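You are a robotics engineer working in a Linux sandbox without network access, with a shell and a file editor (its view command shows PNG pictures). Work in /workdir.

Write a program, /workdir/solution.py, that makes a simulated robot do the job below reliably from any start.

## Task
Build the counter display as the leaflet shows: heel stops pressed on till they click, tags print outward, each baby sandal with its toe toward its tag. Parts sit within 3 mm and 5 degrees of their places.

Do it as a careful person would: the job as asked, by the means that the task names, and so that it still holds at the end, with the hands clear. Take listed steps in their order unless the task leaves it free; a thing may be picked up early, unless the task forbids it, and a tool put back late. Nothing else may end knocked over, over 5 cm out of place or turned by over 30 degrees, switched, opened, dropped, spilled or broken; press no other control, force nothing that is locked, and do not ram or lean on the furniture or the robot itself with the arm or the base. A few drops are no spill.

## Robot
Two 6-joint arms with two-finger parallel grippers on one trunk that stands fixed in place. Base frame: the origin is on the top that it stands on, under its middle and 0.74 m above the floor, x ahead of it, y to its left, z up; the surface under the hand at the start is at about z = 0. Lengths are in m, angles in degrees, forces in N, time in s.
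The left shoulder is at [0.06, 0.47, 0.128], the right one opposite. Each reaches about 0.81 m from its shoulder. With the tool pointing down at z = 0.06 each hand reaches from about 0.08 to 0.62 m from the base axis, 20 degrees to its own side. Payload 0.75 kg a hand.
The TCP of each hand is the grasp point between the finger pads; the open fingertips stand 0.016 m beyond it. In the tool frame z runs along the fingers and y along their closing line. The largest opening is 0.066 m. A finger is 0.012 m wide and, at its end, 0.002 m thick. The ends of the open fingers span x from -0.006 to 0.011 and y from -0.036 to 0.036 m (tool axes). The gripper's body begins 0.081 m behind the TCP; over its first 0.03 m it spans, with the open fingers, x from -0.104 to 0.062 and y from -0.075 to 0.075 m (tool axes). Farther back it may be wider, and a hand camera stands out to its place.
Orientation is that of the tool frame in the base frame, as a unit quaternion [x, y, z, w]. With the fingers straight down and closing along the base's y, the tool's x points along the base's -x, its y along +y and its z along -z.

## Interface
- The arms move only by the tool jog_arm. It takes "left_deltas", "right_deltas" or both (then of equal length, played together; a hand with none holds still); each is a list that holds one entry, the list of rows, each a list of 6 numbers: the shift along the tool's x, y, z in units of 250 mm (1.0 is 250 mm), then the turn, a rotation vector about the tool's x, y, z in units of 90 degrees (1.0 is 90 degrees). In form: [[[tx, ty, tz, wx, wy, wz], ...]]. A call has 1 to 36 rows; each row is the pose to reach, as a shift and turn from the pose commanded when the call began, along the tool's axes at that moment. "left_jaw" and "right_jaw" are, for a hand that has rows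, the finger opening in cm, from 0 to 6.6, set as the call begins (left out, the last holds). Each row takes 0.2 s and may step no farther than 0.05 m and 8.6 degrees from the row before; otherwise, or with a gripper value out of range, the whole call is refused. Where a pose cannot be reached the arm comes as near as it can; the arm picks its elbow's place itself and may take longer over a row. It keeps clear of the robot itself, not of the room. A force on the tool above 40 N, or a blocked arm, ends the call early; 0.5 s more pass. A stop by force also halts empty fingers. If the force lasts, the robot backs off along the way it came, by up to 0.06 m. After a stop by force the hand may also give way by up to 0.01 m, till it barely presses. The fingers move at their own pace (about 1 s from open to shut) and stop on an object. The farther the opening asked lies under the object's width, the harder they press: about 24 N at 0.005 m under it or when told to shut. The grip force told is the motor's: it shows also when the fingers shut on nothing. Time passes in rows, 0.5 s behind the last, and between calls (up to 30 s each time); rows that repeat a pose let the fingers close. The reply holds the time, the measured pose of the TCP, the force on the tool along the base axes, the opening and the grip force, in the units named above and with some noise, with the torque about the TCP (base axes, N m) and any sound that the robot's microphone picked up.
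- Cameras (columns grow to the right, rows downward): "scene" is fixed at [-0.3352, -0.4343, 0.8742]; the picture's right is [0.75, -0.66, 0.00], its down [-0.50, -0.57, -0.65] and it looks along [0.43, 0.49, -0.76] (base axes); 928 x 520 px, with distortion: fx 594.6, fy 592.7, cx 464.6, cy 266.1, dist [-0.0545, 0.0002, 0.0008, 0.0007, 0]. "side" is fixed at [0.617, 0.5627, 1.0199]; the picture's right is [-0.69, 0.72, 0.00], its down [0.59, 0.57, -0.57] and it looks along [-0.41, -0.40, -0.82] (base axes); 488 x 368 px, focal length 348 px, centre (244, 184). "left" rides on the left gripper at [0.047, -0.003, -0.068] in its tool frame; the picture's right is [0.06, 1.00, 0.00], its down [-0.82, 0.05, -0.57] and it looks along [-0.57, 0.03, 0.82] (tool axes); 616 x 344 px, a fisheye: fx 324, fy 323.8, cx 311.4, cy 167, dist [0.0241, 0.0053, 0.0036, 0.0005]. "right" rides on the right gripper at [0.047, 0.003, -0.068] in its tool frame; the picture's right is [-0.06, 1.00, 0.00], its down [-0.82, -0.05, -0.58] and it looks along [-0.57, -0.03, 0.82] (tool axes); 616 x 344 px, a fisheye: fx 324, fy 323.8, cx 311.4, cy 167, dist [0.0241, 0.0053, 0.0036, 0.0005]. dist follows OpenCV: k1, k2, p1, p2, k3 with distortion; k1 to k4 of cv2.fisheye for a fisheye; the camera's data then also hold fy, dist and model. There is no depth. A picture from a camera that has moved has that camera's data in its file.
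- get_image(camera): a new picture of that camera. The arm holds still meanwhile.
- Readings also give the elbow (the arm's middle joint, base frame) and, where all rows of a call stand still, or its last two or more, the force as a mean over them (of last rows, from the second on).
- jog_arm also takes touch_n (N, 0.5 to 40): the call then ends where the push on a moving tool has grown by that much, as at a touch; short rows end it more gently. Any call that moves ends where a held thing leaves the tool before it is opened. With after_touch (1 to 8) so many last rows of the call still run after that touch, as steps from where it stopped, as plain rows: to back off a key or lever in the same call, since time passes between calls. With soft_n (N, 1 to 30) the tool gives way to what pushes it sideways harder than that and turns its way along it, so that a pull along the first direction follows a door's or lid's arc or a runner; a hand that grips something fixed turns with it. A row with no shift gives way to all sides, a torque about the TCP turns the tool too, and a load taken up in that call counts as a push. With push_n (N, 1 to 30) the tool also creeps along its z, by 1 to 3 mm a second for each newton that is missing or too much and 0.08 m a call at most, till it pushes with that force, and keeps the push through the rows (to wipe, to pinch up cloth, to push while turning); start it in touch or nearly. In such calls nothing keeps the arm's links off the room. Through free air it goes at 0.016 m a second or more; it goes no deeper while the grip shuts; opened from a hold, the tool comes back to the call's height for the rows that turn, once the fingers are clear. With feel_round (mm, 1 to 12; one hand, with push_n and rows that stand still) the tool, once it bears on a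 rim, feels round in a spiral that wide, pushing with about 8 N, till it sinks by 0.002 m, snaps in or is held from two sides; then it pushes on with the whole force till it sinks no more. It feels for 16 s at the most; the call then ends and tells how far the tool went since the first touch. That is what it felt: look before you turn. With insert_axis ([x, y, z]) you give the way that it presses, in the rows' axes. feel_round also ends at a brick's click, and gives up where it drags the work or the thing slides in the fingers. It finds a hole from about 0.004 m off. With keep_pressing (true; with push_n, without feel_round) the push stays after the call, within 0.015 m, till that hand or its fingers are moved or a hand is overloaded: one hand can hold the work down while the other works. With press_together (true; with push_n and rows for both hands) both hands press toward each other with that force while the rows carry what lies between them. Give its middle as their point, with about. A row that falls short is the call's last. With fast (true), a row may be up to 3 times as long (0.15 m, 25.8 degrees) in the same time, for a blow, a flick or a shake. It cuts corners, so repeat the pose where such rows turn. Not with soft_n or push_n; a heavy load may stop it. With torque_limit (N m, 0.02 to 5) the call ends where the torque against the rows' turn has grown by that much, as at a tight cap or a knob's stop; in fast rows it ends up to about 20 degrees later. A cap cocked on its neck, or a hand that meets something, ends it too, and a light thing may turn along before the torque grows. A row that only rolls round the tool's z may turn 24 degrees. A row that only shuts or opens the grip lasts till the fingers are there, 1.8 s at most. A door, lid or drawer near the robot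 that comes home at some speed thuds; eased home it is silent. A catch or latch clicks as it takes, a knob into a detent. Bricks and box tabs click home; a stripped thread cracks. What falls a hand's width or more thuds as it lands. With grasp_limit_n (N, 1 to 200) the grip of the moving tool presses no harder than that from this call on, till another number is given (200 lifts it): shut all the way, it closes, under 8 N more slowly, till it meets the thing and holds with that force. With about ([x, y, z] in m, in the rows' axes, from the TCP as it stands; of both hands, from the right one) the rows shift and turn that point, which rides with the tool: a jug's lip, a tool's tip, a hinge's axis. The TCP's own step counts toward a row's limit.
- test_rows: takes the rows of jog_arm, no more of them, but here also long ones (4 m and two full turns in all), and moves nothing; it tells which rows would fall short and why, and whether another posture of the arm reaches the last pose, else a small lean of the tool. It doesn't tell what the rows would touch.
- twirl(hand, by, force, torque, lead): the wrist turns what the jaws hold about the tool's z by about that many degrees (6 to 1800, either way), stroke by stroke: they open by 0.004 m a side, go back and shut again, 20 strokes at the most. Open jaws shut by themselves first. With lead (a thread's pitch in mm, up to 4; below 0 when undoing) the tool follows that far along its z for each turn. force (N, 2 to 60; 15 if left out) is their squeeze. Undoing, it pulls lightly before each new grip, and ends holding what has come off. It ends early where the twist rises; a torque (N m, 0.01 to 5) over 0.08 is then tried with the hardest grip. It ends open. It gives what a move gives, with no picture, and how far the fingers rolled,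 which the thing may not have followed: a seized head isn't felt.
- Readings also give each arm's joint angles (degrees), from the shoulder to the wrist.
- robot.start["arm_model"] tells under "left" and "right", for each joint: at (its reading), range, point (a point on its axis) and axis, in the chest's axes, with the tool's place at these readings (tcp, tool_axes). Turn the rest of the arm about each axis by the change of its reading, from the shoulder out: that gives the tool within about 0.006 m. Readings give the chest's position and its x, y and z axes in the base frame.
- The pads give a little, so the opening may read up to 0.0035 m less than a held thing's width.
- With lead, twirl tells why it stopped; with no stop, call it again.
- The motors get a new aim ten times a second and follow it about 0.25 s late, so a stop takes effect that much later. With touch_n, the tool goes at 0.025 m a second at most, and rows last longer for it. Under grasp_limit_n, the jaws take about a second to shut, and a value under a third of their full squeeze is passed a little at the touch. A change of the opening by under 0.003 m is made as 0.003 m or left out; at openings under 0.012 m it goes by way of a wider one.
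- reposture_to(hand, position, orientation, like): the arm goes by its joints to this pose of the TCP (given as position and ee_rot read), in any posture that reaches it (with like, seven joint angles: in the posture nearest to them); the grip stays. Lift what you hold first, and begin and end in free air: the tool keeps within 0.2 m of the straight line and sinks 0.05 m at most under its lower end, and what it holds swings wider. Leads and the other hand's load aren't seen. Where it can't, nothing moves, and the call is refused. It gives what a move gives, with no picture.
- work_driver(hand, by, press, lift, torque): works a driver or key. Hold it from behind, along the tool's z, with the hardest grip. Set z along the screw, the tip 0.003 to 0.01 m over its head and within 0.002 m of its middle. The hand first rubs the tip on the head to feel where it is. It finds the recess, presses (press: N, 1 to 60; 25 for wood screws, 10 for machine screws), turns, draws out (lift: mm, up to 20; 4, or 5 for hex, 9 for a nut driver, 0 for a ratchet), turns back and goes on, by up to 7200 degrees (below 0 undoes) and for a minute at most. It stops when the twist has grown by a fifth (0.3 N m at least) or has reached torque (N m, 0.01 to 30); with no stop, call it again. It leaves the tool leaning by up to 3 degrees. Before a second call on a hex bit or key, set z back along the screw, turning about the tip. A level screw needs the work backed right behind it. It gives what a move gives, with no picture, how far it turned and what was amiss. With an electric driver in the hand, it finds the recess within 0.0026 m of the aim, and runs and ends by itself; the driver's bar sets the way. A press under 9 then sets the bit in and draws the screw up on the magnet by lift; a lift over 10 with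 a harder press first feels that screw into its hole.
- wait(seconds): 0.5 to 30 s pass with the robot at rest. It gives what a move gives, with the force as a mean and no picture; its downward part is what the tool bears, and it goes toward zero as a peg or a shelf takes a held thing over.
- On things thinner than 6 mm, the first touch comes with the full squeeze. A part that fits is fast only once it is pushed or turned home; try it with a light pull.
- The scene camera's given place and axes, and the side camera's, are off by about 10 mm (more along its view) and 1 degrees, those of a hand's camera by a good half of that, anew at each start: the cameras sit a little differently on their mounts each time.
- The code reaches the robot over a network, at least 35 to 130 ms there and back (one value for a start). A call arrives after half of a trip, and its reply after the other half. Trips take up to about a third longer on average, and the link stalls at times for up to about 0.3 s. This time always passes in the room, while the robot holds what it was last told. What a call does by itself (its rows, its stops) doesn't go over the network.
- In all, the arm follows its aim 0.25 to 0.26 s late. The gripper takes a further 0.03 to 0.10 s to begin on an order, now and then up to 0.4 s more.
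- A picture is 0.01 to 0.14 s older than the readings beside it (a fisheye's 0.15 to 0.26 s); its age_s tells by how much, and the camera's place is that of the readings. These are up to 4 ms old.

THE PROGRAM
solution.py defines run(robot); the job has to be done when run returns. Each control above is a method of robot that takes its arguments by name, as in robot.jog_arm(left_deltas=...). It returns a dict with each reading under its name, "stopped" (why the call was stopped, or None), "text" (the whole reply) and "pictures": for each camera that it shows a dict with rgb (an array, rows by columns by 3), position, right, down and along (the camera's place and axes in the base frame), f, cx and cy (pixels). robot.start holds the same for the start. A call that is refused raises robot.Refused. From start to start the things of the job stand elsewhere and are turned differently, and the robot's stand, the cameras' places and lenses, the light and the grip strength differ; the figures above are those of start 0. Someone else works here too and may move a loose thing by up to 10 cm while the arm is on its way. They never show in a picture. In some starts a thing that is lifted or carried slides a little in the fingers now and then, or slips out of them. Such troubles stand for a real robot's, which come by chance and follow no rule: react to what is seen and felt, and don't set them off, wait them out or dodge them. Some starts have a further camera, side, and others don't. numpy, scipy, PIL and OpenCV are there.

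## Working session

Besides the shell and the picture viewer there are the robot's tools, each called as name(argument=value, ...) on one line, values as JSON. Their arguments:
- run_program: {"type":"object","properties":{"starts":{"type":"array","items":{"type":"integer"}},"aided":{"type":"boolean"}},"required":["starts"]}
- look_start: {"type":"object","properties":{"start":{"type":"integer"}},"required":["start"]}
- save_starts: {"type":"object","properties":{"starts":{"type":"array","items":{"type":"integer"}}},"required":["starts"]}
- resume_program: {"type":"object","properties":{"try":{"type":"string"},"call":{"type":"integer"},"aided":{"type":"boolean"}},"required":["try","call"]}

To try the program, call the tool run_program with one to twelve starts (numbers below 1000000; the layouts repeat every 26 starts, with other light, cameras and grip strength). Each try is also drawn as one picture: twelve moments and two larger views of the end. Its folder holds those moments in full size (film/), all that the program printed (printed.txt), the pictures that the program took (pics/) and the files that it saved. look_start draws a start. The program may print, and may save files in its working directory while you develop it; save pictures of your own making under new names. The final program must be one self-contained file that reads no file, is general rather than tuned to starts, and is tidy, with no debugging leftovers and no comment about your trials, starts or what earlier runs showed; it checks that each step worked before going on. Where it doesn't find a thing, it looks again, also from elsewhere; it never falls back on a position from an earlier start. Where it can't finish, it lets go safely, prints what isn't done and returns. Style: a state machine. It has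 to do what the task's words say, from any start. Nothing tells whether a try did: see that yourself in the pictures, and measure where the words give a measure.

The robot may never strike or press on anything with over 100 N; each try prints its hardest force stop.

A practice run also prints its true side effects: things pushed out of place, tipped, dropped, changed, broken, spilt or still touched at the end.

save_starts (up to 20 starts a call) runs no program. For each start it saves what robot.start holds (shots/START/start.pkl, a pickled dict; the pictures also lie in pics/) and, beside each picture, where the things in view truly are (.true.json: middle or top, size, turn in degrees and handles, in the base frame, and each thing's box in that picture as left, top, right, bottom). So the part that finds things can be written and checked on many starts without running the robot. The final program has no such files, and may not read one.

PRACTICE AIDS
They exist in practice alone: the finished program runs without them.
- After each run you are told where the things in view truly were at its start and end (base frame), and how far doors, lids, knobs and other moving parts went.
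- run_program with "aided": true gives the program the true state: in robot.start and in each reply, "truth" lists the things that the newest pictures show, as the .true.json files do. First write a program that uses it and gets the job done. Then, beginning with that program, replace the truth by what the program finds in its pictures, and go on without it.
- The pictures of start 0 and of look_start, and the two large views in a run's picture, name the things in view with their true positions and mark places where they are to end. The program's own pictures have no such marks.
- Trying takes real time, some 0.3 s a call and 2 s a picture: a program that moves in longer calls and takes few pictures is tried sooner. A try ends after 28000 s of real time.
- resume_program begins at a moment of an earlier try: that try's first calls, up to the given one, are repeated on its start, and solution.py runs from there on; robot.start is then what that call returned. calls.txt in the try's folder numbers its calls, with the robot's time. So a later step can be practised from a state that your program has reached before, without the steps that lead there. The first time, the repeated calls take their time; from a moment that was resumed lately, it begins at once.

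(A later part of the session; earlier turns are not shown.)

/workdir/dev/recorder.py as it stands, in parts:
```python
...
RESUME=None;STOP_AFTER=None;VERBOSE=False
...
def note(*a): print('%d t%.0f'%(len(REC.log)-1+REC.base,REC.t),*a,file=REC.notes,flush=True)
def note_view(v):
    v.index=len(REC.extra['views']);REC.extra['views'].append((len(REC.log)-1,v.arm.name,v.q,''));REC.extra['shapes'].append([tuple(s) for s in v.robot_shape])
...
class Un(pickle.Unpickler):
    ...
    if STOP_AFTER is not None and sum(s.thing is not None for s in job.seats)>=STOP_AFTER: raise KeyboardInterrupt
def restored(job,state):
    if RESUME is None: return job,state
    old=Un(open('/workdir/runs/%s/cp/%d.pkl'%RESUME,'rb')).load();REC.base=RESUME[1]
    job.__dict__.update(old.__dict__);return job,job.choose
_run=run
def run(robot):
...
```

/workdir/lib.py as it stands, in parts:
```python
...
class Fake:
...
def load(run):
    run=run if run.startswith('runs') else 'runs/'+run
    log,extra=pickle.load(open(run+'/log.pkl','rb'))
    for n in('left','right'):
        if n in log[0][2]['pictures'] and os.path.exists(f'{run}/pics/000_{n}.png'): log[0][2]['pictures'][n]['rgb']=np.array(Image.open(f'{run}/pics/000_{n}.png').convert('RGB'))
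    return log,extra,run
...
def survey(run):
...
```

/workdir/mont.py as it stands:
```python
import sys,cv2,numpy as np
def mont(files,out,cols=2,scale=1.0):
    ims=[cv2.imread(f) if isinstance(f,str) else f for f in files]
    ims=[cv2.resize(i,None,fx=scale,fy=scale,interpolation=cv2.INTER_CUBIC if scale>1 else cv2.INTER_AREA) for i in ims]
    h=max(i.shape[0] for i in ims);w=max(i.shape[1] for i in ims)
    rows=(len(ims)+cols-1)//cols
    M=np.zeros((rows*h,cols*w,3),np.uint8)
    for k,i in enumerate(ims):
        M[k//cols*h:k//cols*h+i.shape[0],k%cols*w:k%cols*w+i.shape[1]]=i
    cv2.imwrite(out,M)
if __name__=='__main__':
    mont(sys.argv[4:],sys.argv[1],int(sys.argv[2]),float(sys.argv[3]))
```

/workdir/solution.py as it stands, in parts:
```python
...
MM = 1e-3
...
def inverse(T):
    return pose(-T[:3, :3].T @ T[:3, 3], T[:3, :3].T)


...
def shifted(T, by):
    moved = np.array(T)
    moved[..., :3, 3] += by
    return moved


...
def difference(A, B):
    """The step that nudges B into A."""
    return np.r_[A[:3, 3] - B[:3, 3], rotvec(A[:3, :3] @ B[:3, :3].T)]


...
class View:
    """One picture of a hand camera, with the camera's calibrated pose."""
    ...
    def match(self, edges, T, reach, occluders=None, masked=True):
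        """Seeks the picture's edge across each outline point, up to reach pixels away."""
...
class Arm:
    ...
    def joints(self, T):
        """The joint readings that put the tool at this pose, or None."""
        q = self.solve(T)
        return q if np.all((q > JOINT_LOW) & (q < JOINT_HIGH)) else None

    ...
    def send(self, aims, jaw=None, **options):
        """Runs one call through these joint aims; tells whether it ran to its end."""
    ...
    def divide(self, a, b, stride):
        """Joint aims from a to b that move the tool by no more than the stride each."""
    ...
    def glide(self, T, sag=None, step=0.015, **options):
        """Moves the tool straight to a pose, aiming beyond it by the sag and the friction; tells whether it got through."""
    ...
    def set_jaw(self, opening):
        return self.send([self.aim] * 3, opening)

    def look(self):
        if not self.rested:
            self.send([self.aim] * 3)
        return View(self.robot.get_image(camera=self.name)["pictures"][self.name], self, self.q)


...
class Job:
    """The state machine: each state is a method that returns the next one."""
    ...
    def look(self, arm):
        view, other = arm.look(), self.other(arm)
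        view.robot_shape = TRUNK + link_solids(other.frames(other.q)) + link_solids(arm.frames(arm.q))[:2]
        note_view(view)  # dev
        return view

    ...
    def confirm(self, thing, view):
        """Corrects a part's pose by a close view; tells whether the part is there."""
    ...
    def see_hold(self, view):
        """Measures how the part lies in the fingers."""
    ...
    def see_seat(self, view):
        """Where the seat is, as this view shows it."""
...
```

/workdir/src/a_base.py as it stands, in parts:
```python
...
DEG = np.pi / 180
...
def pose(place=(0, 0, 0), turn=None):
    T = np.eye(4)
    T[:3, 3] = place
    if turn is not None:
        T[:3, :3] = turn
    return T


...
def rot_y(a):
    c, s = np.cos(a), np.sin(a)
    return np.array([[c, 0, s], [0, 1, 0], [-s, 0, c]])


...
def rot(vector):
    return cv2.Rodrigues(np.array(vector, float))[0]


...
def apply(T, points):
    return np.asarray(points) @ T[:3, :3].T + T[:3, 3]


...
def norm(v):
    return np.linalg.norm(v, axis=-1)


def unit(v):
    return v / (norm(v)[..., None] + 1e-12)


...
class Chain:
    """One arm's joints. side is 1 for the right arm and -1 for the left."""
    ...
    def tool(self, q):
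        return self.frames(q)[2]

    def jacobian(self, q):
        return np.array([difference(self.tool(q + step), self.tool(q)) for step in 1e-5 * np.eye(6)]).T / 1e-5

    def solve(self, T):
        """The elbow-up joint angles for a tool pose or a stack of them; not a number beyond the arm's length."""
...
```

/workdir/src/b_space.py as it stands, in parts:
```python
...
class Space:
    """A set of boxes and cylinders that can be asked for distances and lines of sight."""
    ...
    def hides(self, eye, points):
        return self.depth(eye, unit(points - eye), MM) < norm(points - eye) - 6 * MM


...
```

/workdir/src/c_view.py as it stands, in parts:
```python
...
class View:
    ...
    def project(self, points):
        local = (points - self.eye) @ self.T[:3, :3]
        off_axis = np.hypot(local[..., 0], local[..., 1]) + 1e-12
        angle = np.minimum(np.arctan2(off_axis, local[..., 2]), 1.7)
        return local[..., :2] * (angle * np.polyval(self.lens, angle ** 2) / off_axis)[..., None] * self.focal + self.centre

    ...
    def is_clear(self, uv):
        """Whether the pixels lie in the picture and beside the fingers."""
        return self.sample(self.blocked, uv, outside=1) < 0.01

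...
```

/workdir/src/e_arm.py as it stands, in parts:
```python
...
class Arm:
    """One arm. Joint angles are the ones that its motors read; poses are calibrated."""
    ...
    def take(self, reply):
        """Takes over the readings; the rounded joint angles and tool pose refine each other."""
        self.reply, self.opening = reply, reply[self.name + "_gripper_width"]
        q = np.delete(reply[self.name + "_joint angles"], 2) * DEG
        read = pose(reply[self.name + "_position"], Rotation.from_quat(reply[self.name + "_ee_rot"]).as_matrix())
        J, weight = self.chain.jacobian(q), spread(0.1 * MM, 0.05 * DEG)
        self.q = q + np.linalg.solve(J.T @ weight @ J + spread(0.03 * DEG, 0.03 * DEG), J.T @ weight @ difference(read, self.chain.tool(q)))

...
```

View /workdir/v/a.png

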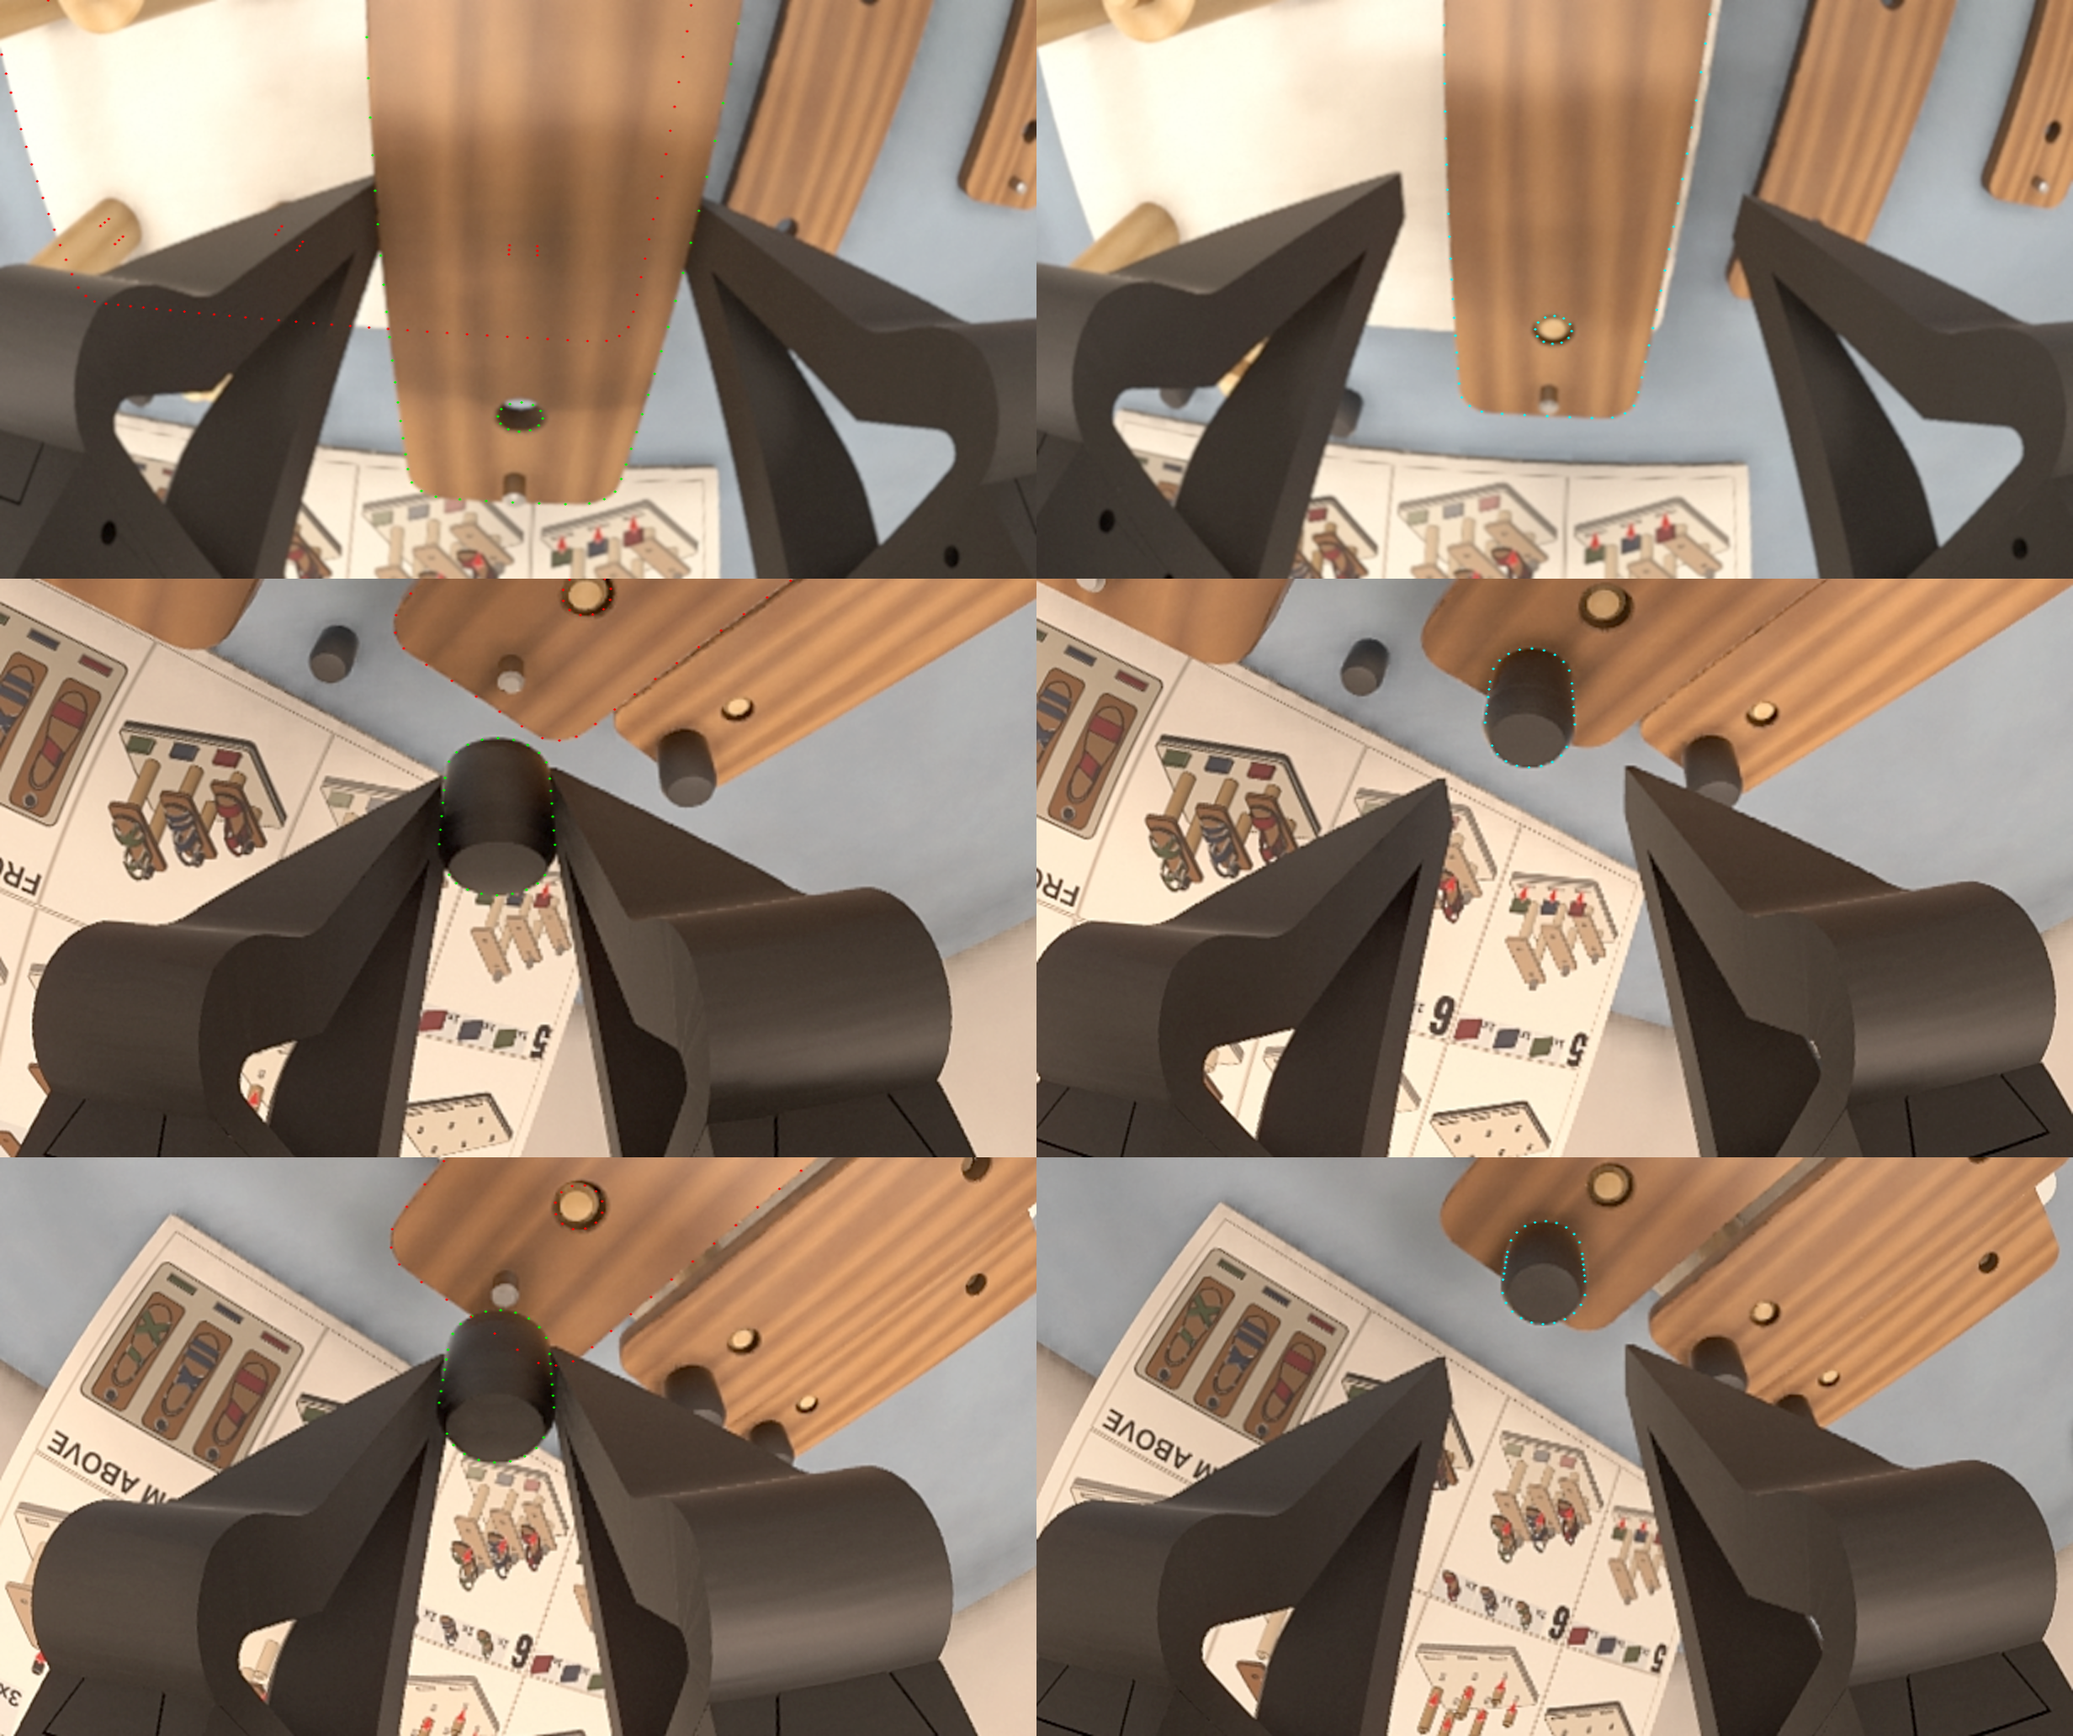

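```bash
cd /workdir && cat > t7.py <<'E'
exec(open('lib.py').read())
def history(run):
    log,extra,run=load(run);out={}
    for n in('left','right'):
        a=Arm(Fake(log[0][2]),n);T=a.chain.tool(a.q);H=[]
        for i,(name,k,r) in enumerate(log[1:],1):
            if name!='jog_arm': continue
            a.take(r)
            if n+'_deltas' not in k: continue
            row=np.array(k[n+'_deltas'][0][-1]);T=T@pose(row[:3]*.25,rot(row[3:]*np.pi/2))
            aim=a.chain.solve(T)
            if n+'_mean force' not in r: continue
            W=np.r_[r[n+'_mean force'],r[n+'_torque']]
            H.append((i,aim,a.q.copy(),a.chain.jacobian(a.q).T@W,W))
        out[n]=H
    return out
if __name__=='__main__':
  import matplotlib
E
sed -i '$d' t7.py; cat >> t7.py <<'E'
  for run in ('012_start21','012_start12'):
    for n,H in history(run).items():
        D=np.array([h[1]-h[2] for h in H]);TAU=np.array([h[3] for h in H]);Q=np.array([h[2] for h in H])
        print(run,n,len(H))
        for j in range(6):
            A=np.c_[-TAU[:,j],np.ones(len(H))]
            c=np.linalg.lstsq(A,D[:,j],rcond=None)[0];res=D[:,j]-A@c
            print(' j%d deg/Nm %.3f off %.2f  res %.3f  sd %.3f  tau sd %.2f max %.2f'%(j,c[0]/DEG,c[1]/DEG,res.std()/DEG,D[:,j].std()/DEG,TAU[:,j].std(),abs(TAU[:,j]).max()))
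E
python3 t7.py
```

```text
012_start21 left 154
 j0 deg/Nm 0.246 off 0.09  res 0.263  sd 0.267  tau sd 0.19 max 1.14
 j1 deg/Nm 0.184 off -0.03  res 0.552  sd 0.654  tau sd 1.90 max 9.62
 j2 deg/Nm 0.220 off -0.03  res 0.466  sd 0.592  tau sd 1.65 max 4.86
 j3 deg/Nm 0.002 off -0.18  res 0.651  sd 0.651  tau sd 0.10 max 0.44
 j4 deg/Nm -0.010 off -0.09  res 0.386  sd 0.386  tau sd 0.94 max 2.77
 j5 deg/Nm -0.726 off 0.27  res 0.433  sd 0.433  tau sd 0.03 max 0.09
012_start21 right 208
 j0 deg/Nm 0.167 off 0.04  res 0.237  sd 0.242  tau sd 0.29 max 1.50
 j1 deg/Nm 0.163 off -0.24  res 0.616  sd 0.692  tau sd 1.94 max 8.56
 j2 deg/Nm 0.207 off 0.12  res 0.471  sd 0.573  tau sd 1.58 max 6.61
 j3 deg/Nm 1.176 off 0.22  res 0.564  sd 0.600  tau sd 0.17 max 1.10
 j4 deg/Nm -0.012 off -0.14  res 0.425  sd 0.425  tau sd 0.98 max 3.37
 j5 deg/Nm 0.561 off -0.09  res 0.411  sd 0.411  tau sd 0.04 max 0.21
012_start12 left 85
 j0 deg/Nm 0.073 off -0.06  res 0.190  sd 0.192  tau sd 0.37 max 1.26
 j1 deg/Nm 0.054 off -0.88  res 0.875  sd 0.877  tau sd 1.22 max 4.64
 j2 deg/Nm 0.166 off 0.14  res 0.372  sd 0.478  tau sd 1.81 max 4.20
 j3 deg/Nm -0.012 off 0.68  res 0.338  sd 0.338  tau sd 0.12 max 0.45
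 j4 deg/Nm -0.048 off -0.24  res 0.333  sd 0.339  tau sd 1.37 max 3.16
 j5 deg/Nm 0.367 off -0.11  res 0.233  sd 0.234  tau sd 0.03 max 0.10
012_start12 right 36
 j0 deg/Nm -0.042 off -0.03  res 0.278  sd 0.279  tau sd 0.31 max 1.24
 j1 deg/Nm 0.199 off -0.65  res 0.625  sd 0.752  tau sd 2.10 max 7.94
 j2 deg/Nm 0.182 off 0.13  res 0.479  sd 0.587  tau sd 1.87 max 4.56
 j3 deg/Nm 0.205 off 0.31  res 0.488  sd 0.489  tau sd 0.12 max 0.35
 j4 deg/Nm -0.046 off -0.19  res 0.412  sd 0.415  tau sd 1.09 max 2.37
 j5 deg/Nm -3.082 off -0.05  res 0.316  sd 0.333  tau sd 0.03 max 0.07
```

```bash
cd /workdir && cat > t8.py <<'E'
exec(open('t7.py').read().split("if __name__")[0])
H=history('012_start21')
for n,rng in (('right',range(302,308)),('right',range(325,331)),('right',range(348,354)),('left',range(216,221)),('right',range(394,398)),('right',range(415,419))):
    ch=Chain(1 if n=='right' else -1)
    for h in H[n]:
        if h[0] in rng:
            J=ch.jacobian(h[2]);print(h[0],'aim-q',(h[1]-h[2])/DEG,'q',h[2]/DEG,'W',h[4][:3],'Jz',-J[2])
    print()
E
python3 t8.py
```

```text
302 aim-q [ 0.27 -1.57  1.49  0.23 -0.81  0.25] q [61.59 48.71 40.91  1.19 72.7   5.48] W [ 7.16 12.85  3.55] Jz [-0.    0.63  0.36 -0.    0.06 -0.  ]
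303 aim-q [ 0.25 -0.96  1.27  0.26 -0.64  0.31] q [61.61 48.09 42.28  1.11 71.38  5.5 ] W [ 6.38 11.7   5.86] Jz [-0.    0.63  0.36 -0.    0.06 -0.  ]
304 aim-q [ 0.34  0.05  0.95  0.29 -0.31  0.32] q [61.52 48.08 42.57  1.11 70.87  5.5 ] W [0.53 0.2  5.64] Jz [-0.    0.63  0.36 -0.    0.06 -0.  ]
305 aim-q [ 0.4   0.38  1.65  0.42 -0.42  0.11] q [61.47 47.91 43.18  1.01 69.76  5.72] W [ 3.85  5.49 11.67] Jz [-0.    0.63  0.37 -0.    0.07 -0.  ]
306 aim-q [ 0.43  0.86  1.6   0.55 -0.09 -0.32] q [61.44 47.51 44.19  1.   68.46  5.8 ] W [-1.7  -4.91 10.77] Jz [-0.    0.63  0.37 -0.    0.07 -0.  ]
307 aim-q [ 0.21 -0.41  1.83  0.63 -1.13 -0.27] q [61.42 47.48 44.28  0.99 68.2   5.9 ] W [2.07 2.44 8.06] Jz [-0.    0.63  0.37 -0.    0.07 -0.  ]

325 aim-q [ 0.12  0.07  0.64  0.35 -0.38  0.21] q [59.11 27.73 70.78 -3.58 63.95 19.62] W [0.6  0.58 2.94] Jz [-0.    0.55  0.36  0.01  0.06 -0.  ]
326 aim-q [ 0.03  0.22  0.86  0.78 -0.23 -0.3 ] q [59.01 28.   71.38 -3.71 62.79 20.29] W [1.81 2.21 7.18] Jz [-0.    0.55  0.36  0.01  0.06 -0.  ]
327 aim-q [ 0.13  0.37  1.03  0.79 -0.27 -0.55] q [58.95 27.99 71.61 -3.69 62.32 20.21] W [2.77 3.53 9.32] Jz [-0.    0.55  0.36  0.01  0.06 -0.  ]
328 aim-q [ 0.36  0.79  1.01  0.76  0.14 -0.36] q [58.87 27.79 72.27 -3.7  61.07 20.11] W [ 1.85  0.73 10.45] Jz [-0.    0.55  0.36  0.01  0.06 -0.  ]
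329 aim-q [ 0.43  1.26  1.02  0.78  0.33 -0.23] q [58.81 27.53 72.88 -3.77 60.16 20.11] W [ 3.59  4.42 15.27] Jz [-0.    0.55  0.36  0.01  0.07 -0.  ]
330 aim-q [ 0.2   0.32  0.56  0.57  0.11 -0.01] q [58.8  27.51 72.89 -3.8  60.08 20.31] W [-0.4  -2.04  6.12] Jz [-0.    0.55  0.36  0.01  0.07 -0.  ]

348 aim-q [-0.11  0.25  0.02  0.29 -0.03 -0.26] q [52.48 19.2  75.93  0.4  77.3  11.13] W [-1.08 -1.17  1.19] Jz [-0.    0.48  0.33 -0.    0.03 -0.  ]
349 aim-q [ 0.04  0.35  0.65  0.28 -0.49  0.15] q [52.5  19.22 76.27  0.42 76.67 11.14] W [0.63 0.28 4.49] Jz [-0.    0.48  0.33 -0.    0.03 -0.  ]
350 aim-q [ 0.14  0.43  0.98  0.29 -0.44  0.18] q [52.45 19.21 76.48  0.4  76.08 11.12] W [2.64 2.33 8.95] Jz [-0.    0.48  0.33 -0.    0.03 -0.  ]
351 aim-q [ 0.27  0.57  1.34  0.29 -0.22  0.21] q [52.31 19.2  76.9   0.4  74.98 11.11] W [ 4.1   3.53 14.01] Jz [-0.    0.48  0.33 -0.    0.03 -0.  ]
352 aim-q [ 0.28  1.1   1.21  0.54  0.07 -0.09] q [52.3  18.81 77.77  0.15 73.78 11.43] W [ 4.14  2.95 16.27] Jz [-0.    0.48  0.33 -0.    0.03 -0.  ]
353 aim-q [ 0.07  0.26  0.39  0.51  0.07 -0.51] q [52.27 18.82 77.7   0.18 74.09 11.42] W [ 0.24 -0.38  5.29] Jz [-0.    0.48  0.33 -0.    0.03 -0.  ]

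216 aim-q [0.05 0.48 0.41 0.02 0.02 0.16] q [59.23 18.78 90.9   5.6  69.11 59.59] W [ 0.14 -1.12  2.05] Jz [-0.    0.44  0.29 -0.02  0.   -0.  ]
217 aim-q [-0.04  0.95  0.94 -0.18 -0.6   0.36] q [59.26 18.85 91.04  5.42 68.61 59.72] W [-0.19 -0.06 15.75] Jz [-0.    0.44  0.29 -0.02  0.   -0.  ]
218 aim-q [-0.13  1.41  1.27 -0.16 -1.06  0.32] q [59.28 18.74 91.22  5.39 68.2  59.79] W [-1.73  2.23 21.32] Jz [-0.    0.44  0.29 -0.02  0.01 -0.  ]
219 aim-q [-0.14  1.86  1.19 -0.18 -1.03  0.16] q [59.29 18.51 91.58  5.41 67.68 59.92] W [-2.89  4.48 23.28] Jz [-0.    0.44  0.29 -0.02  0.01 -0.  ]
220 aim-q [-0.05  0.51  0.4   0.05 -0.12  0.13] q [59.31 18.47 91.61  5.32 67.7  59.93] W [ 0.34 -1.26  5.89] Jz [-0.    0.44  0.29 -0.02  0.01 -0.  ]

394 aim-q [ 0.16  0.15  0.29  0.85 -0.28 -0.55] q [ 84.84  28.84  85.76 -19.44  66.47  97.21] W [0.26 1.67 5.19] Jz [-0.    0.47  0.27  0.06 -0.01 -0.  ]
395 aim-q [ 0.02  1.14  0.47  1.54 -0.78 -0.06] q [ 84.99  28.69  86.12 -20.1   65.71  97.21] W [-1.35 -2.62 17.43] Jz [-0.    0.47  0.28  0.06 -0.01 -0.  ]
396 aim-q [-0.18  1.49  0.61  1.62 -1.01  0.27] q [ 84.97  28.69  86.21 -20.11  65.52  97.11] W [-2.03 -7.33 20.87] Jz [-0.    0.47  0.28  0.06 -0.01 -0.  ]
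397 aim-q [-0.11  0.56  0.62  1.   -0.62 -0.32] q [ 84.96  28.69  86.21 -20.11  65.53  97.11] W [-1.34 -3.45 12.09] Jz [-0.    0.47  0.28  0.06 -0.01 -0.  ]

415 aim-q [ 0.25  0.02  0.43  0.89 -0.43 -0.25] q [ 88.11  15.89 109.48 -31.48  59.79 109.92] W [0.24 0.78 2.79] Jz [-0.    0.38  0.24  0.07 -0.03 -0.  ]
416 aim-q [ 0.19  0.81  0.65  1.1  -0.84  0.25] q [ 88.16  16.1  109.87 -32.22  58.89 110.41] W [-1.99 -0.74 16.05] Jz [-0.    0.38  0.24  0.07 -0.03 -0.  ]
417 aim-q [ 0.02  1.3   0.6   1.72 -1.05  0.37] q [ 88.29  16.04 110.09 -32.69  58.68 110.63] W [-2.81 -3.29 23.48] Jz [-0.    0.38  0.24  0.07 -0.03 -0.  ]
418 aim-q [-0.01  0.38  0.32  1.01 -0.14 -0.32] q [ 88.29  16.04 110.1  -32.69  58.68 110.63] W [-0.92 -1.06  7.77] Jz [-0.    0.38  0.24  0.07 -0.03 -0.  ]
```

```bash
cd /workdir && cat > dev/x1.py <<'E'
def set_down(self):
    thing, arm, seat = self.move.thing, self.move.place.arm, self.move.seat
    engage = thing.kind.engage
    T = self.goal @ inverse(self.hold)
    def off(height=0.0): return difference(arm.tool() @ self.hold, shifted(self.goal, Z * height)) / np.repeat([MM, DEG], 3)
    def tell(s): note(s, off(), arm.reply[arm.name + "_force"], arm.reply['stopped'], (arm.aim-arm.q)/DEG, [l for l in arm.reply['text'].splitlines() if not re.match('(left|right|chest|t:)',l)])
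    def peek():
        v=View(arm.robot.get_image(camera=arm.name)["pictures"][arm.name], arm, arm.q);note_view(v)
        h=self.hold;self.see_hold(v);self.hold=h;self.see_seat(v)
    for height in (0.014, 0.007, 0.002):
        arm.glide(shifted(T, Z * (engage + height)));tell('down')
    peek()
    axis=[float(a) for a in arm.chain.tool(arm.aim)[:3,:3].T@-Z]
    arm.send([arm.aim]*10,push_n=12,feel_round=3,insert_axis=axis);tell('feel 12')
    peek()
    arm.send([arm.aim]*3);tell('still')
    for f in (18,24,30):
        try: arm.send([arm.aim]*15,push_n=f,insert_axis=axis)
        except Exception as e:
            note('refused',e);arm.send([arm.aim]*15,push_n=f,insert_axis=axis,feel_round=1)
        tell('push %d'%f);peek()
    arm.send([arm.aim]*3);tell('still')
    arm.set_jaw(self.move.place.opening);tell('open')
    arm.send(arm.divide(arm.aim,arm.joints(shifted(arm.tool(arm.aim),Z*.04)),.02));arm.send([arm.aim]*3);tell('up 40')
    thing.T=self.goal;self.confirm(thing,self.look(arm))
    raise KeyboardInterrupt
Job.set_down=set_down
E
cat > build.py <<'E'
"""build.py dev [K=V | file.py ...] | final"""
import glob,sys,re,base64,zlib
mode=sys.argv[1] if len(sys.argv)>1 else 'dev'
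s=''.join(open(f).read() for f in sorted(glob.glob('/workdir/src/[a-z]_*.py')))
if mode=='final': s=''.join(l for l in s.splitlines(True) if not l.rstrip().endswith('# dev'))
else: s+='\n\n'+open('/workdir/dev/recorder.py').read()+'\n'+'\n'.join(open(a).read() if a.endswith('.py') else a for a in sys.argv[2:])
open('/workdir/solution.py','w').write(s.rstrip('\n')+'\n')
compile(s,'solution.py','exec');print(len(s.splitlines()),'lines')
E
ls -la runs/012_start21/cp | head; python3 build.py dev "RESUME=('012_start21',310)" dev/x1.py
```

```text
total 198248
drwxr-xr-x 2 agent agent     4096 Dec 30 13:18 .
drwxr-xr-x 5 agent agent     4096 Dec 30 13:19 ..
-rw-r--r-- 1 agent agent 10147067 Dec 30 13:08 116.pkl
-rw-r--r-- 1 agent agent 10146921 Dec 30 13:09 138.pkl
-rw-r--r-- 1 agent agent 10146927 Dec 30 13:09 159.pkl
-rw-r--r-- 1 agent agent 10147090 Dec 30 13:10 180.pkl
-rw-r--r-- 1 agent agent 10147103 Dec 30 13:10 202.pkl
-rw-r--r-- 1 agent agent 10147109 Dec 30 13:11 223.pkl
-rw-r--r-- 1 agent agent 10147112 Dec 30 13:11 244.pkl
1939 lines
```

resume_program(try="012_start21", call=310)

```text
start 21: the program ran to its end; ended at 530 s after 0 calls; force stops 0; side effects: none; picture: runs/013_start21/film.png
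truly, at the start (base frame, m): short post middle [0.431, 0.028, 0.024], turned 37.0 degrees; short post middle [0.298, -0.296, 0.024], turned -95.0 degrees; display shelf middle [0.271, 0.195, 0.009], turned -94.0 degrees; article tag middle [0.34, -0.239, 0.017], turned -171.0 degrees; baby sandal middle [0.495, -0.425, 0.028], turned 162.0 degrees; medium post middle [0.443, 0.346, 0.042], turned 138.0 degrees; medium post middle [0.525, 0.328, 0.042], turned 136.0 degrees; display shelf middle [0.206, 0.306, 0.009], turned -89.0 degrees; article tag middle [0.317, -0.466, 0.017], turned 151.0 degrees; baby sandal middle [0.189, -0.331, 0.024], turned -104.0 degrees; tall post middle [0.336, 0.301, 0.059], turned -56.0 degrees; tall post middle [0.446, 0.234, 0.059], turned -124.0 degrees; display shelf middle [0.315, 0.483, 0.009], turned -126.0 degrees; article tag middle [0.425, -0.305, 0.017], turned -160.0 degrees; baby sandal middle [0.211, -0.212, 0.027], turned -66.0 degrees; heel stop middle [0.352, -0.341, 0.011], turned 135.0 degrees
truly, at the end (base frame, m): short post middle [0.326, 0.084, 0.049], turned 29.0 degrees; short post middle [0.225, 0.085, 0.048], turned -60.0 degrees; display shelf middle [0.274, 0.0, 0.108], turned -90.0 degrees; article tag middle [0.34, -0.239, 0.017], turned -171.0 degrees; baby sandal middle [0.495, -0.425, 0.028], turned 162.0 degrees; medium post middle [0.325, 0.0, 0.066], turned 94.0 degrees; medium post middle [0.225, 0.0, 0.066], turned 82.0 degrees; display shelf middle [0.274, -0.085, 0.143], turned -90.0 degrees; article tag middle [0.317, -0.466, 0.017], turned 151.0 degrees; baby sandal middle [0.189, -0.331, 0.024], turned -104.0 degrees; tall post middle [0.225, -0.085, 0.083], turned -98.0 degrees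; tall post middle [0.325, -0.085, 0.083], turned -159.0 degrees; display shelf middle [0.277, 0.082, 0.077], turned -88.0 degrees; article tag middle [0.425, -0.305, 0.017], turned -160.0 degrees; baby sandal middle [0.211, -0.212, 0.027], turned -66.0 degrees; heel stop middle [0.353, 0.084, 0.084], turned 160.0 degrees
Traceback (most recent call last):
  File "solution.py", line 1907, in run
    try: _run(REC)
         ~~~~^^^^^
  File "solution.py", line 1847, in run
    job = Job(robot)
  File "solution.py", line 1594, in __init__
    self.arms = [Arm(robot, name) for name in ("left", "right")]
                 ~~~^^^^^^^^^^^^^
  File "solution.py", line 781, in __init__
    self.table_colour = table_colour(View(robot.start["pictures"][name], self, self.q))
                                          ~~~~~~~~~~~~~~~~~~~~~~~^^^^^^
KeyError: 'left'
```

```bash
cd /workdir && python3 - <<'E'
s=open('src/z_job.py').read()
s=s.replace('''    job = Job(robot)
    state = job.calibrate
    job, state = restored(job, state)  # dev
''','''    job = Job(robot)
    state = job.calibrate
    state = job.choose if RESUME else state  # dev
''')
open('src/z_job.py','w').write(s)
s=open('dev/recorder.py').read()
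a=s.index('def restored');b=s.index('_run=run')
s=s[:a]+'''_init=Job.__init__
def _restore(job,robot):
    if RESUME is None: return _init(job,robot)
    old=Un(open('/workdir/runs/%s/cp/%d.pkl'%RESUME,'rb')).load();REC.base=RESUME[1]
    job.__dict__.update(old.__dict__)
Job.__init__=_restore
'''+s[b:]
open('dev/recorder.py','w').write(s)
E
python3 build.py dev "RESUME=('012_start21',310)" dev/x1.py
```

```text
1941 lines
```

resume_program(try="012_start21", call=310)

```text
start 21: the program ran to its end; ended at 589 s after 29 calls; force stops 0; side effects: dp shelf0 is still touched; dp shelf1 is still touched; dp shelf0 does not stay where it was left; dp shelf1 does not stay where it was left; dp post20 does not stay where it was left; picture: runs/014_start21/film.png
truly, at the start (base frame, m): short post middle [0.431, 0.028, 0.024], turned 37.0 degrees; short post middle [0.298, -0.296, 0.024], turned -95.0 degrees; display shelf middle [0.271, 0.195, 0.009], turned -94.0 degrees; article tag middle [0.34, -0.239, 0.017], turned -171.0 degrees; baby sandal middle [0.495, -0.425, 0.028], turned 162.0 degrees; medium post middle [0.443, 0.346, 0.042], turned 138.0 degrees; medium post middle [0.525, 0.328, 0.042], turned 136.0 degrees; display shelf middle [0.206, 0.306, 0.009], turned -89.0 degrees; article tag middle [0.317, -0.466, 0.017], turned 151.0 degrees; baby sandal middle [0.189, -0.331, 0.024], turned -104.0 degrees; tall post middle [0.336, 0.301, 0.059], turned -56.0 degrees; tall post middle [0.446, 0.234, 0.059], turned -124.0 degrees; display shelf middle [0.315, 0.483, 0.009], turned -126.0 degrees; article tag middle [0.425, -0.305, 0.017], turned -160.0 degrees; baby sandal middle [0.211, -0.212, 0.027], turned -66.0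 degrees; heel stop middle [0.352, -0.341, 0.011], turned 135.0 degrees
truly, at the end (base frame, m): short post middle [0.325, 0.083, 0.048], turned 28.0 degrees; short post middle [0.225, 0.084, 0.048], turned -60.0 degrees; display shelf middle [0.283, 0.014, 0.13], turned -88.0 degrees; article tag middle [0.34, -0.239, 0.017], turned -171.0 degrees; baby sandal middle [0.495, -0.425, 0.028], turned 162.0 degrees; medium post middle [0.318, -0.009, 0.068], turned 97.0 degrees; medium post middle [0.224, -0.001, 0.066], turned 81.0 degrees; display shelf middle [0.273, -0.087, 0.143], turned -91.0 degrees; article tag middle [0.317, -0.466, 0.017], turned 151.0 degrees; baby sandal middle [0.189, -0.331, 0.024], turned -104.0 degrees; tall post middle [0.224, -0.086, 0.083], turned -98.0 degrees; tall post middle [0.324, -0.087, 0.083], turned -159.0 degrees; display shelf middle [0.277, 0.081, 0.077], turned -88.0 degrees; article tag middle [0.425, -0.305, 0.017], turned -160.0 degrees; baby sandal middle [0.211, -0.212, 0.027], turned -66.0 degrees; heel stop middle [0.353, 0.083, 0.084], turned 160.0 degrees
```

```bash
cd /workdir && cat $(ls -d runs/* | tail -1)/notes.txt
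```

```text
310 t0 MOVE heel stop (442.2 -126.2 -0.5 | 0.0 -0.0 8.9) -> heel stop in the middle column right tilt 20 20 open 34 cost 1.1 0.0
312 t535   confirm v0 28/30 [-0.6  1.4 -1.3  0.   0.  -0. ]
313 t536   down 31 [0.  0.1 1.8]
314 t538   down 22 [ 1.5 -0.1  4.1]
315 t539   down 6 [ 1.4 -0.3  0.4]
316 t540   down 0 [-0.8 -0.7 -0.8]
317 t542   grip 0.0186 33.0 [-0.5 -0.7 -0.9]
319 t543   hold v1 14/16 [-0.1 -0.1 -0.3  0.  -1.1 -0. ]
321 t550   hold v2 15/16 [ 0.   0.   0.1  0.1 -0.2 -0. ]
321 t550   seat v2 16/28 [-1.1  0.5  0.2 -0.   0.  -0. ]
322 t551 down [ 0.3  0.4 22.8  0.3 -0.1 -0.1] [0.4, 1.2, 1.9] None [-0.   0.2  0.2  0.6  0.1 -0.1] []
323 t552 down [ 0.1  0.  15.1 -0.2  0.2 -0.1] [-1.4, -1.7, 2.6] None [-0.  -0.   0.6  0.4 -0.3 -0.1] []
324 t553 down [ 0.7 -1.   9.9 -0.3 -0.  -0.1] [3.3, 6.5, 1.2] None [ 0.  -0.8  0.6  0.6 -0.5 -0.2] []
325 t553   hold v3 13/16 [-0.4 -0.1  0.4  0.1  0.3 -0. ]
325 t553   seat v3 14/30 [-1.4  0.4  0.2  0.   0.  -0.1]
326 t572 feel 12 [ 2.6  1.9 -1.4  1.9 -1.5 -0.4] [5.4, 3.3, 13.2] None [-0.1  0.  -3.5  1.1  5.4 -1.3] ['the right tool went since the first touch: [0.0003, 0.0004, -0.0018]']
327 t572   hold v4 15/16 [-0.1  0.  -0.3 -0.1  0.3  0. ]
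327 t572   seat v4 2/29 [ 0.4  0.   0.2 -0.  -0.   0. ]
328 t573 still [ 2.5  1.7 -1.6  1.9 -1.4 -0.6] [4.2, 4.4, 12.6] None [-0.1  0.1 -3.6  1.1  5.4 -1.4] []
329 t576 push 18 [ 5.   4.3 -2.7  3.4 -2.2 -0.8] [4.6, 3.2, 20.1] None [ 0.   0.4 -4.9  1.2  8.  -1.8] []
330 t576   hold v5 16/16 [-0.7 -0.   0.   0.1  2.9 -0. ]
330 t576   seat v5 1/28 [-0.   1.1  0.2 -0.  -0.   0.1]
331 t580 push 24 [ 9.4  8.  -5.   4.9 -3.2 -0.8] [4.5, 2.9, 25.6] None [ 0.2  0.4 -5.8  1.5 10.7 -2. ] []
332 t580   hold v6 10/16 [-1.6 -0.1  1.1  0.   2.  -0. ]
332 t580   seat v6 3/28 [-2.   0.5 -0.9  0.   0.   0. ]
333 t584 push 30 [ 13.6  14.1 -23.5   7.1  -3.5  -2.1] [6.1, 3.3, 31.0] None [ 0.4 -0.8 -7.9  1.4 16.  -3.8] []
334 t584   hold v7 10/15 [ 0.2  0.2 -2.1 -0.   0.2  0. ]
334 t584   seat v7 1/27 [ 0.5 -0.9 -0.4  0.   0.  -0.1]
335 t585 still [ 15.2  13.1 -24.1   7.1  -3.4  -2.5] [6.2, 3.3, 32.1] None [ 0.6 -0.9 -8.   1.5 16.1 -4. ] []
336 t586   ! jog_arm None heard: snap
336 t586 open [ 14.   10.7 -35.6   6.3  -2.6  -3. ] [7.7, 7.5, 25.1] None [ 0.7 -1.7 -8.5  1.3 16.3 -4.4] ['heard: snap']
338 t589 up 40 [  8.    0.1 -32.7   2.3  -0.8  -2.9] [7.1, 7.2, 5.2] None [  0.6  -2.4 -13.3   1.5  17.4  -4.3] []
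339 t589   confirm v8 5/30 [-0.5 -1.7 -1.5 -0.  -0.  -0. ]
339 t589 END cpu 3
```

```bash
cd /workdir && ls runs/014_start21/pics runs/014_start21/film; python3 - <<'E'
import glob
from mont import mont
fs=sorted(f for f in glob.glob('runs/014_start21/pics/*right.png'))[-6:]
print(fs)
E
python3 mont.py v/a.png 2 1.3 $(ls runs/014_start21/pics/*right.png | tail -6); ls v | head -50
```

```text
runs/014_start21/film:
00_530s.png
01_530s.png
02_530s.png
03_572s.png
04_572s.png
05_572s.png
06_572s.png
07_572s.png
08_572s.png
09_589s.png
10_589s.png
11_589s.png

runs/014_start21/pics:
354_right.json
354_right.png
356_right.json
356_right.png
363_right.json
363_right.png
365_right.json
365_right.png
369_right.json
369_right.png
372_right.json
372_right.png
375_right.json
375_right.png
377_right.json
377_right.png
379_right.json
379_right.png
384_right.json
384_right.png
['runs/014_start21/pics/369_right.png', 'runs/014_start21/pics/372_right.png', 'runs/014_start21/pics/375_right.png', 'runs/014_start21/pics/377_right.png', 'runs/014_start21/pics/379_right.png', 'runs/014_start21/pics/384_right.png']
a.png
o1
o2
panel.npy
sandal.pkl
sight.pkl
```

View /workdir/v/a.png

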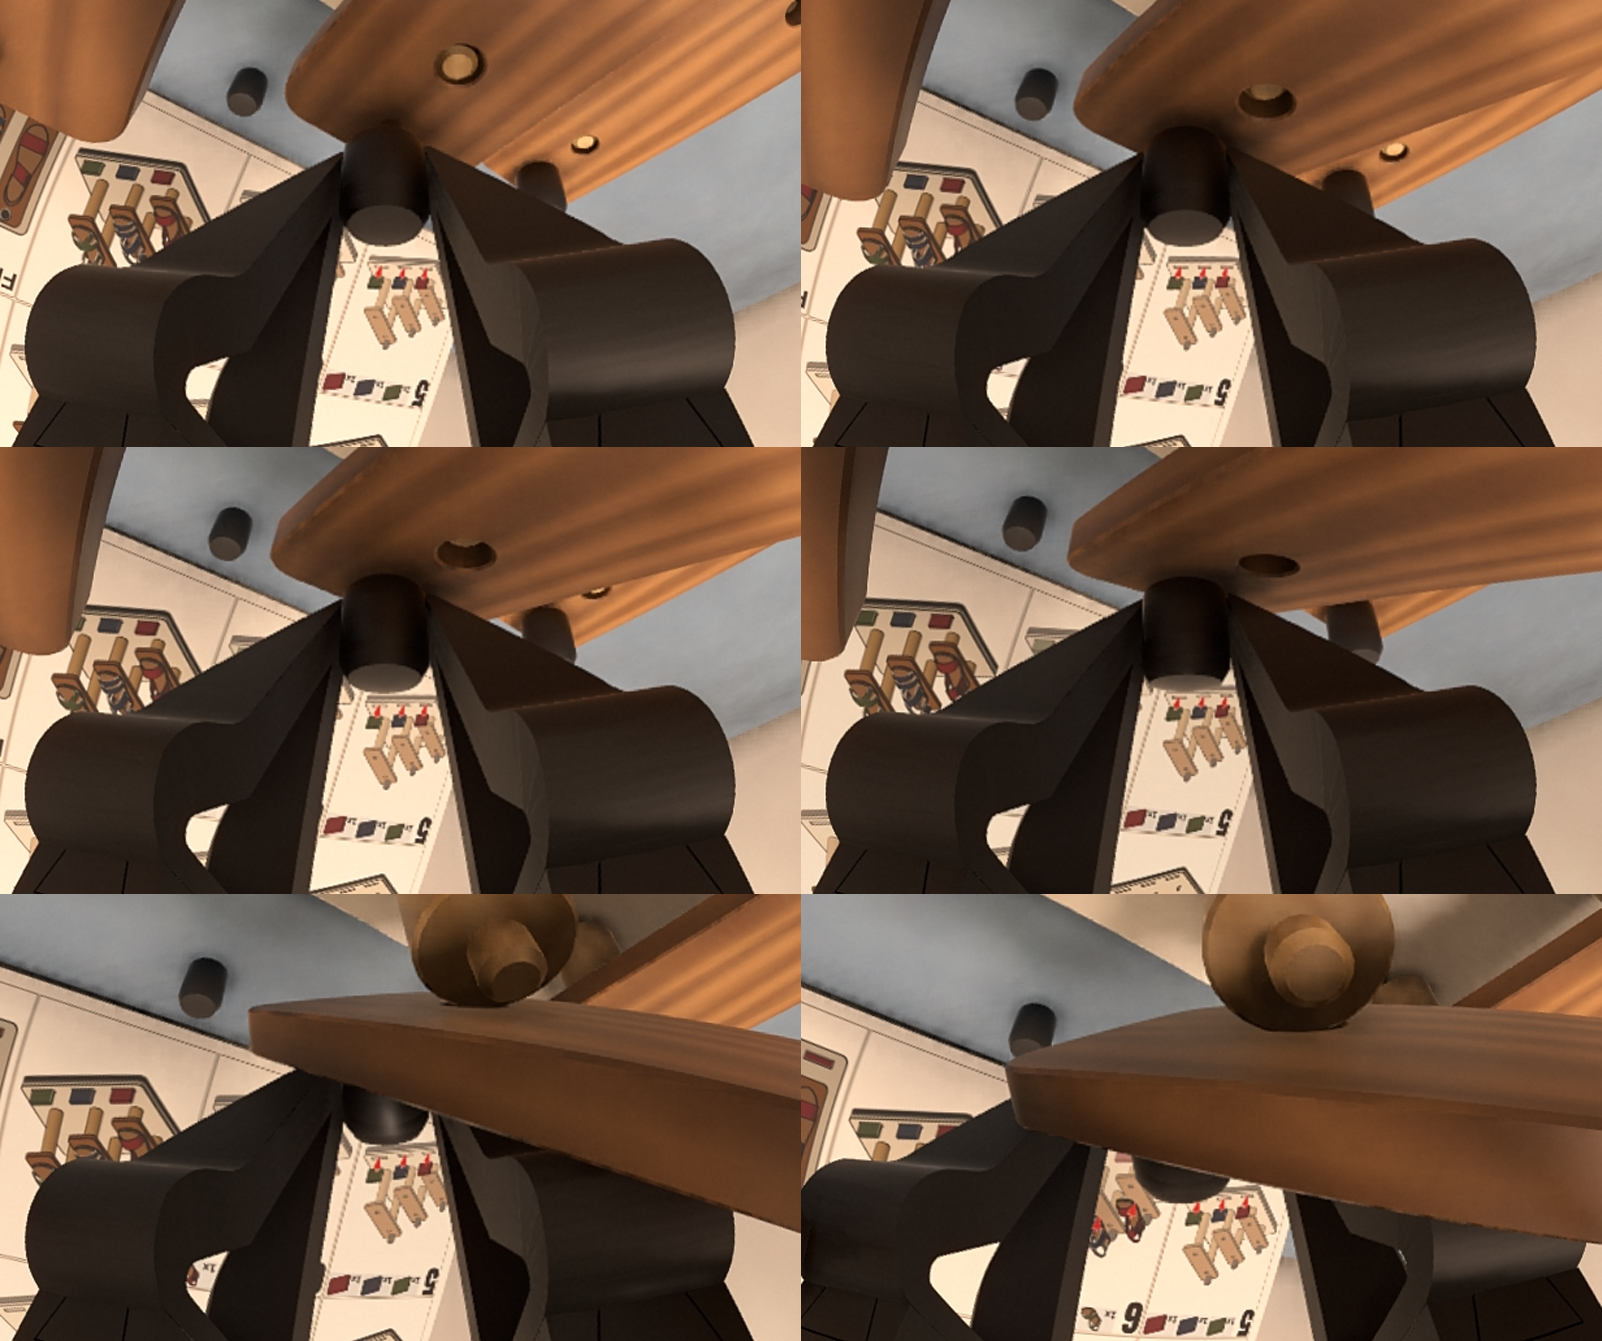

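```bash
cd /workdir
cat > t9.py <<'E'
exec(open('lib.py').read())
views,arms,extra=survey('012_start21')
L=extra['leaflet']@pose(-X*0.101,rot_y(28.5*DEG))
u,w=np.meshgrid(np.linspace(.21,-.21,1680),np.linspace(.297,0,1188))
P=apply(L,np.stack([0*u,u,w],-1))
best=np.zeros(u.shape);out=np.zeros(u.shape+(3,))
for k,v in enumerate(views):
    if k>33 and k not in (35,36,37,78,79,80,81,82,83,84,85,76,77): continue
    uv=v.project(P[::8,::8]);c=v.is_clear(uv)&~Space(v.robot_shape).hides(v.eye,P[::8,::8].reshape(-1,3)).reshape(uv.shape[:2])
    d=v.eye-P[::8,::8];s=c*abs(unit(d)@L[:3,0])/norm(d)**2
    print(k,'%.1f %.1f'%(s.mean(),s[30:70,160:].mean()),end='; ')
E
python3 t9.py
```

```text
0 1.4 0.8; 1 0.0 0.0; 2 2.1 2.2; 3 1.2 1.4; 4 1.6 1.3; 5 0.2 0.0; 6 0.4 0.0; 7 0.3 0.0; 8 0.0 0.0; 9 0.1 0.0; 10 0.0 0.0; 11 0.0 0.0; 12 0.3 0.0; 13 0.0 0.0; 14 0.0 0.0; 15 0.0 0.0; 16 0.6 0.0; 17 1.4 0.9; 18 0.3 0.0; 19 2.2 7.0; 20 1.2 0.0; 21 1.9 2.7; 22 1.6 1.6; 23 0.4 0.0; 24 0.2 1.0; 25 0.0 0.0; 26 0.0 0.0; 27 0.3 0.0; 28 0.9 2.0; 29 0.0 0.0; 30 0.0 0.0; 31 0.3 1.9; 32 0.0 0.0; 33 0.0 0.0; 35 3.1 0.0; 36 1.3 0.0; 37 2.0 0.0; 76 1.7 0.0; 77 1.7 0.0; 78 2.1 0.0; 79 2.1 0.0; 80 3.2 0.2; 81 3.4 0.0; 82 2.2 0.0; 83 2.3 0.0; 84 2.4 0.5; 85 3.1 0.4; 
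```

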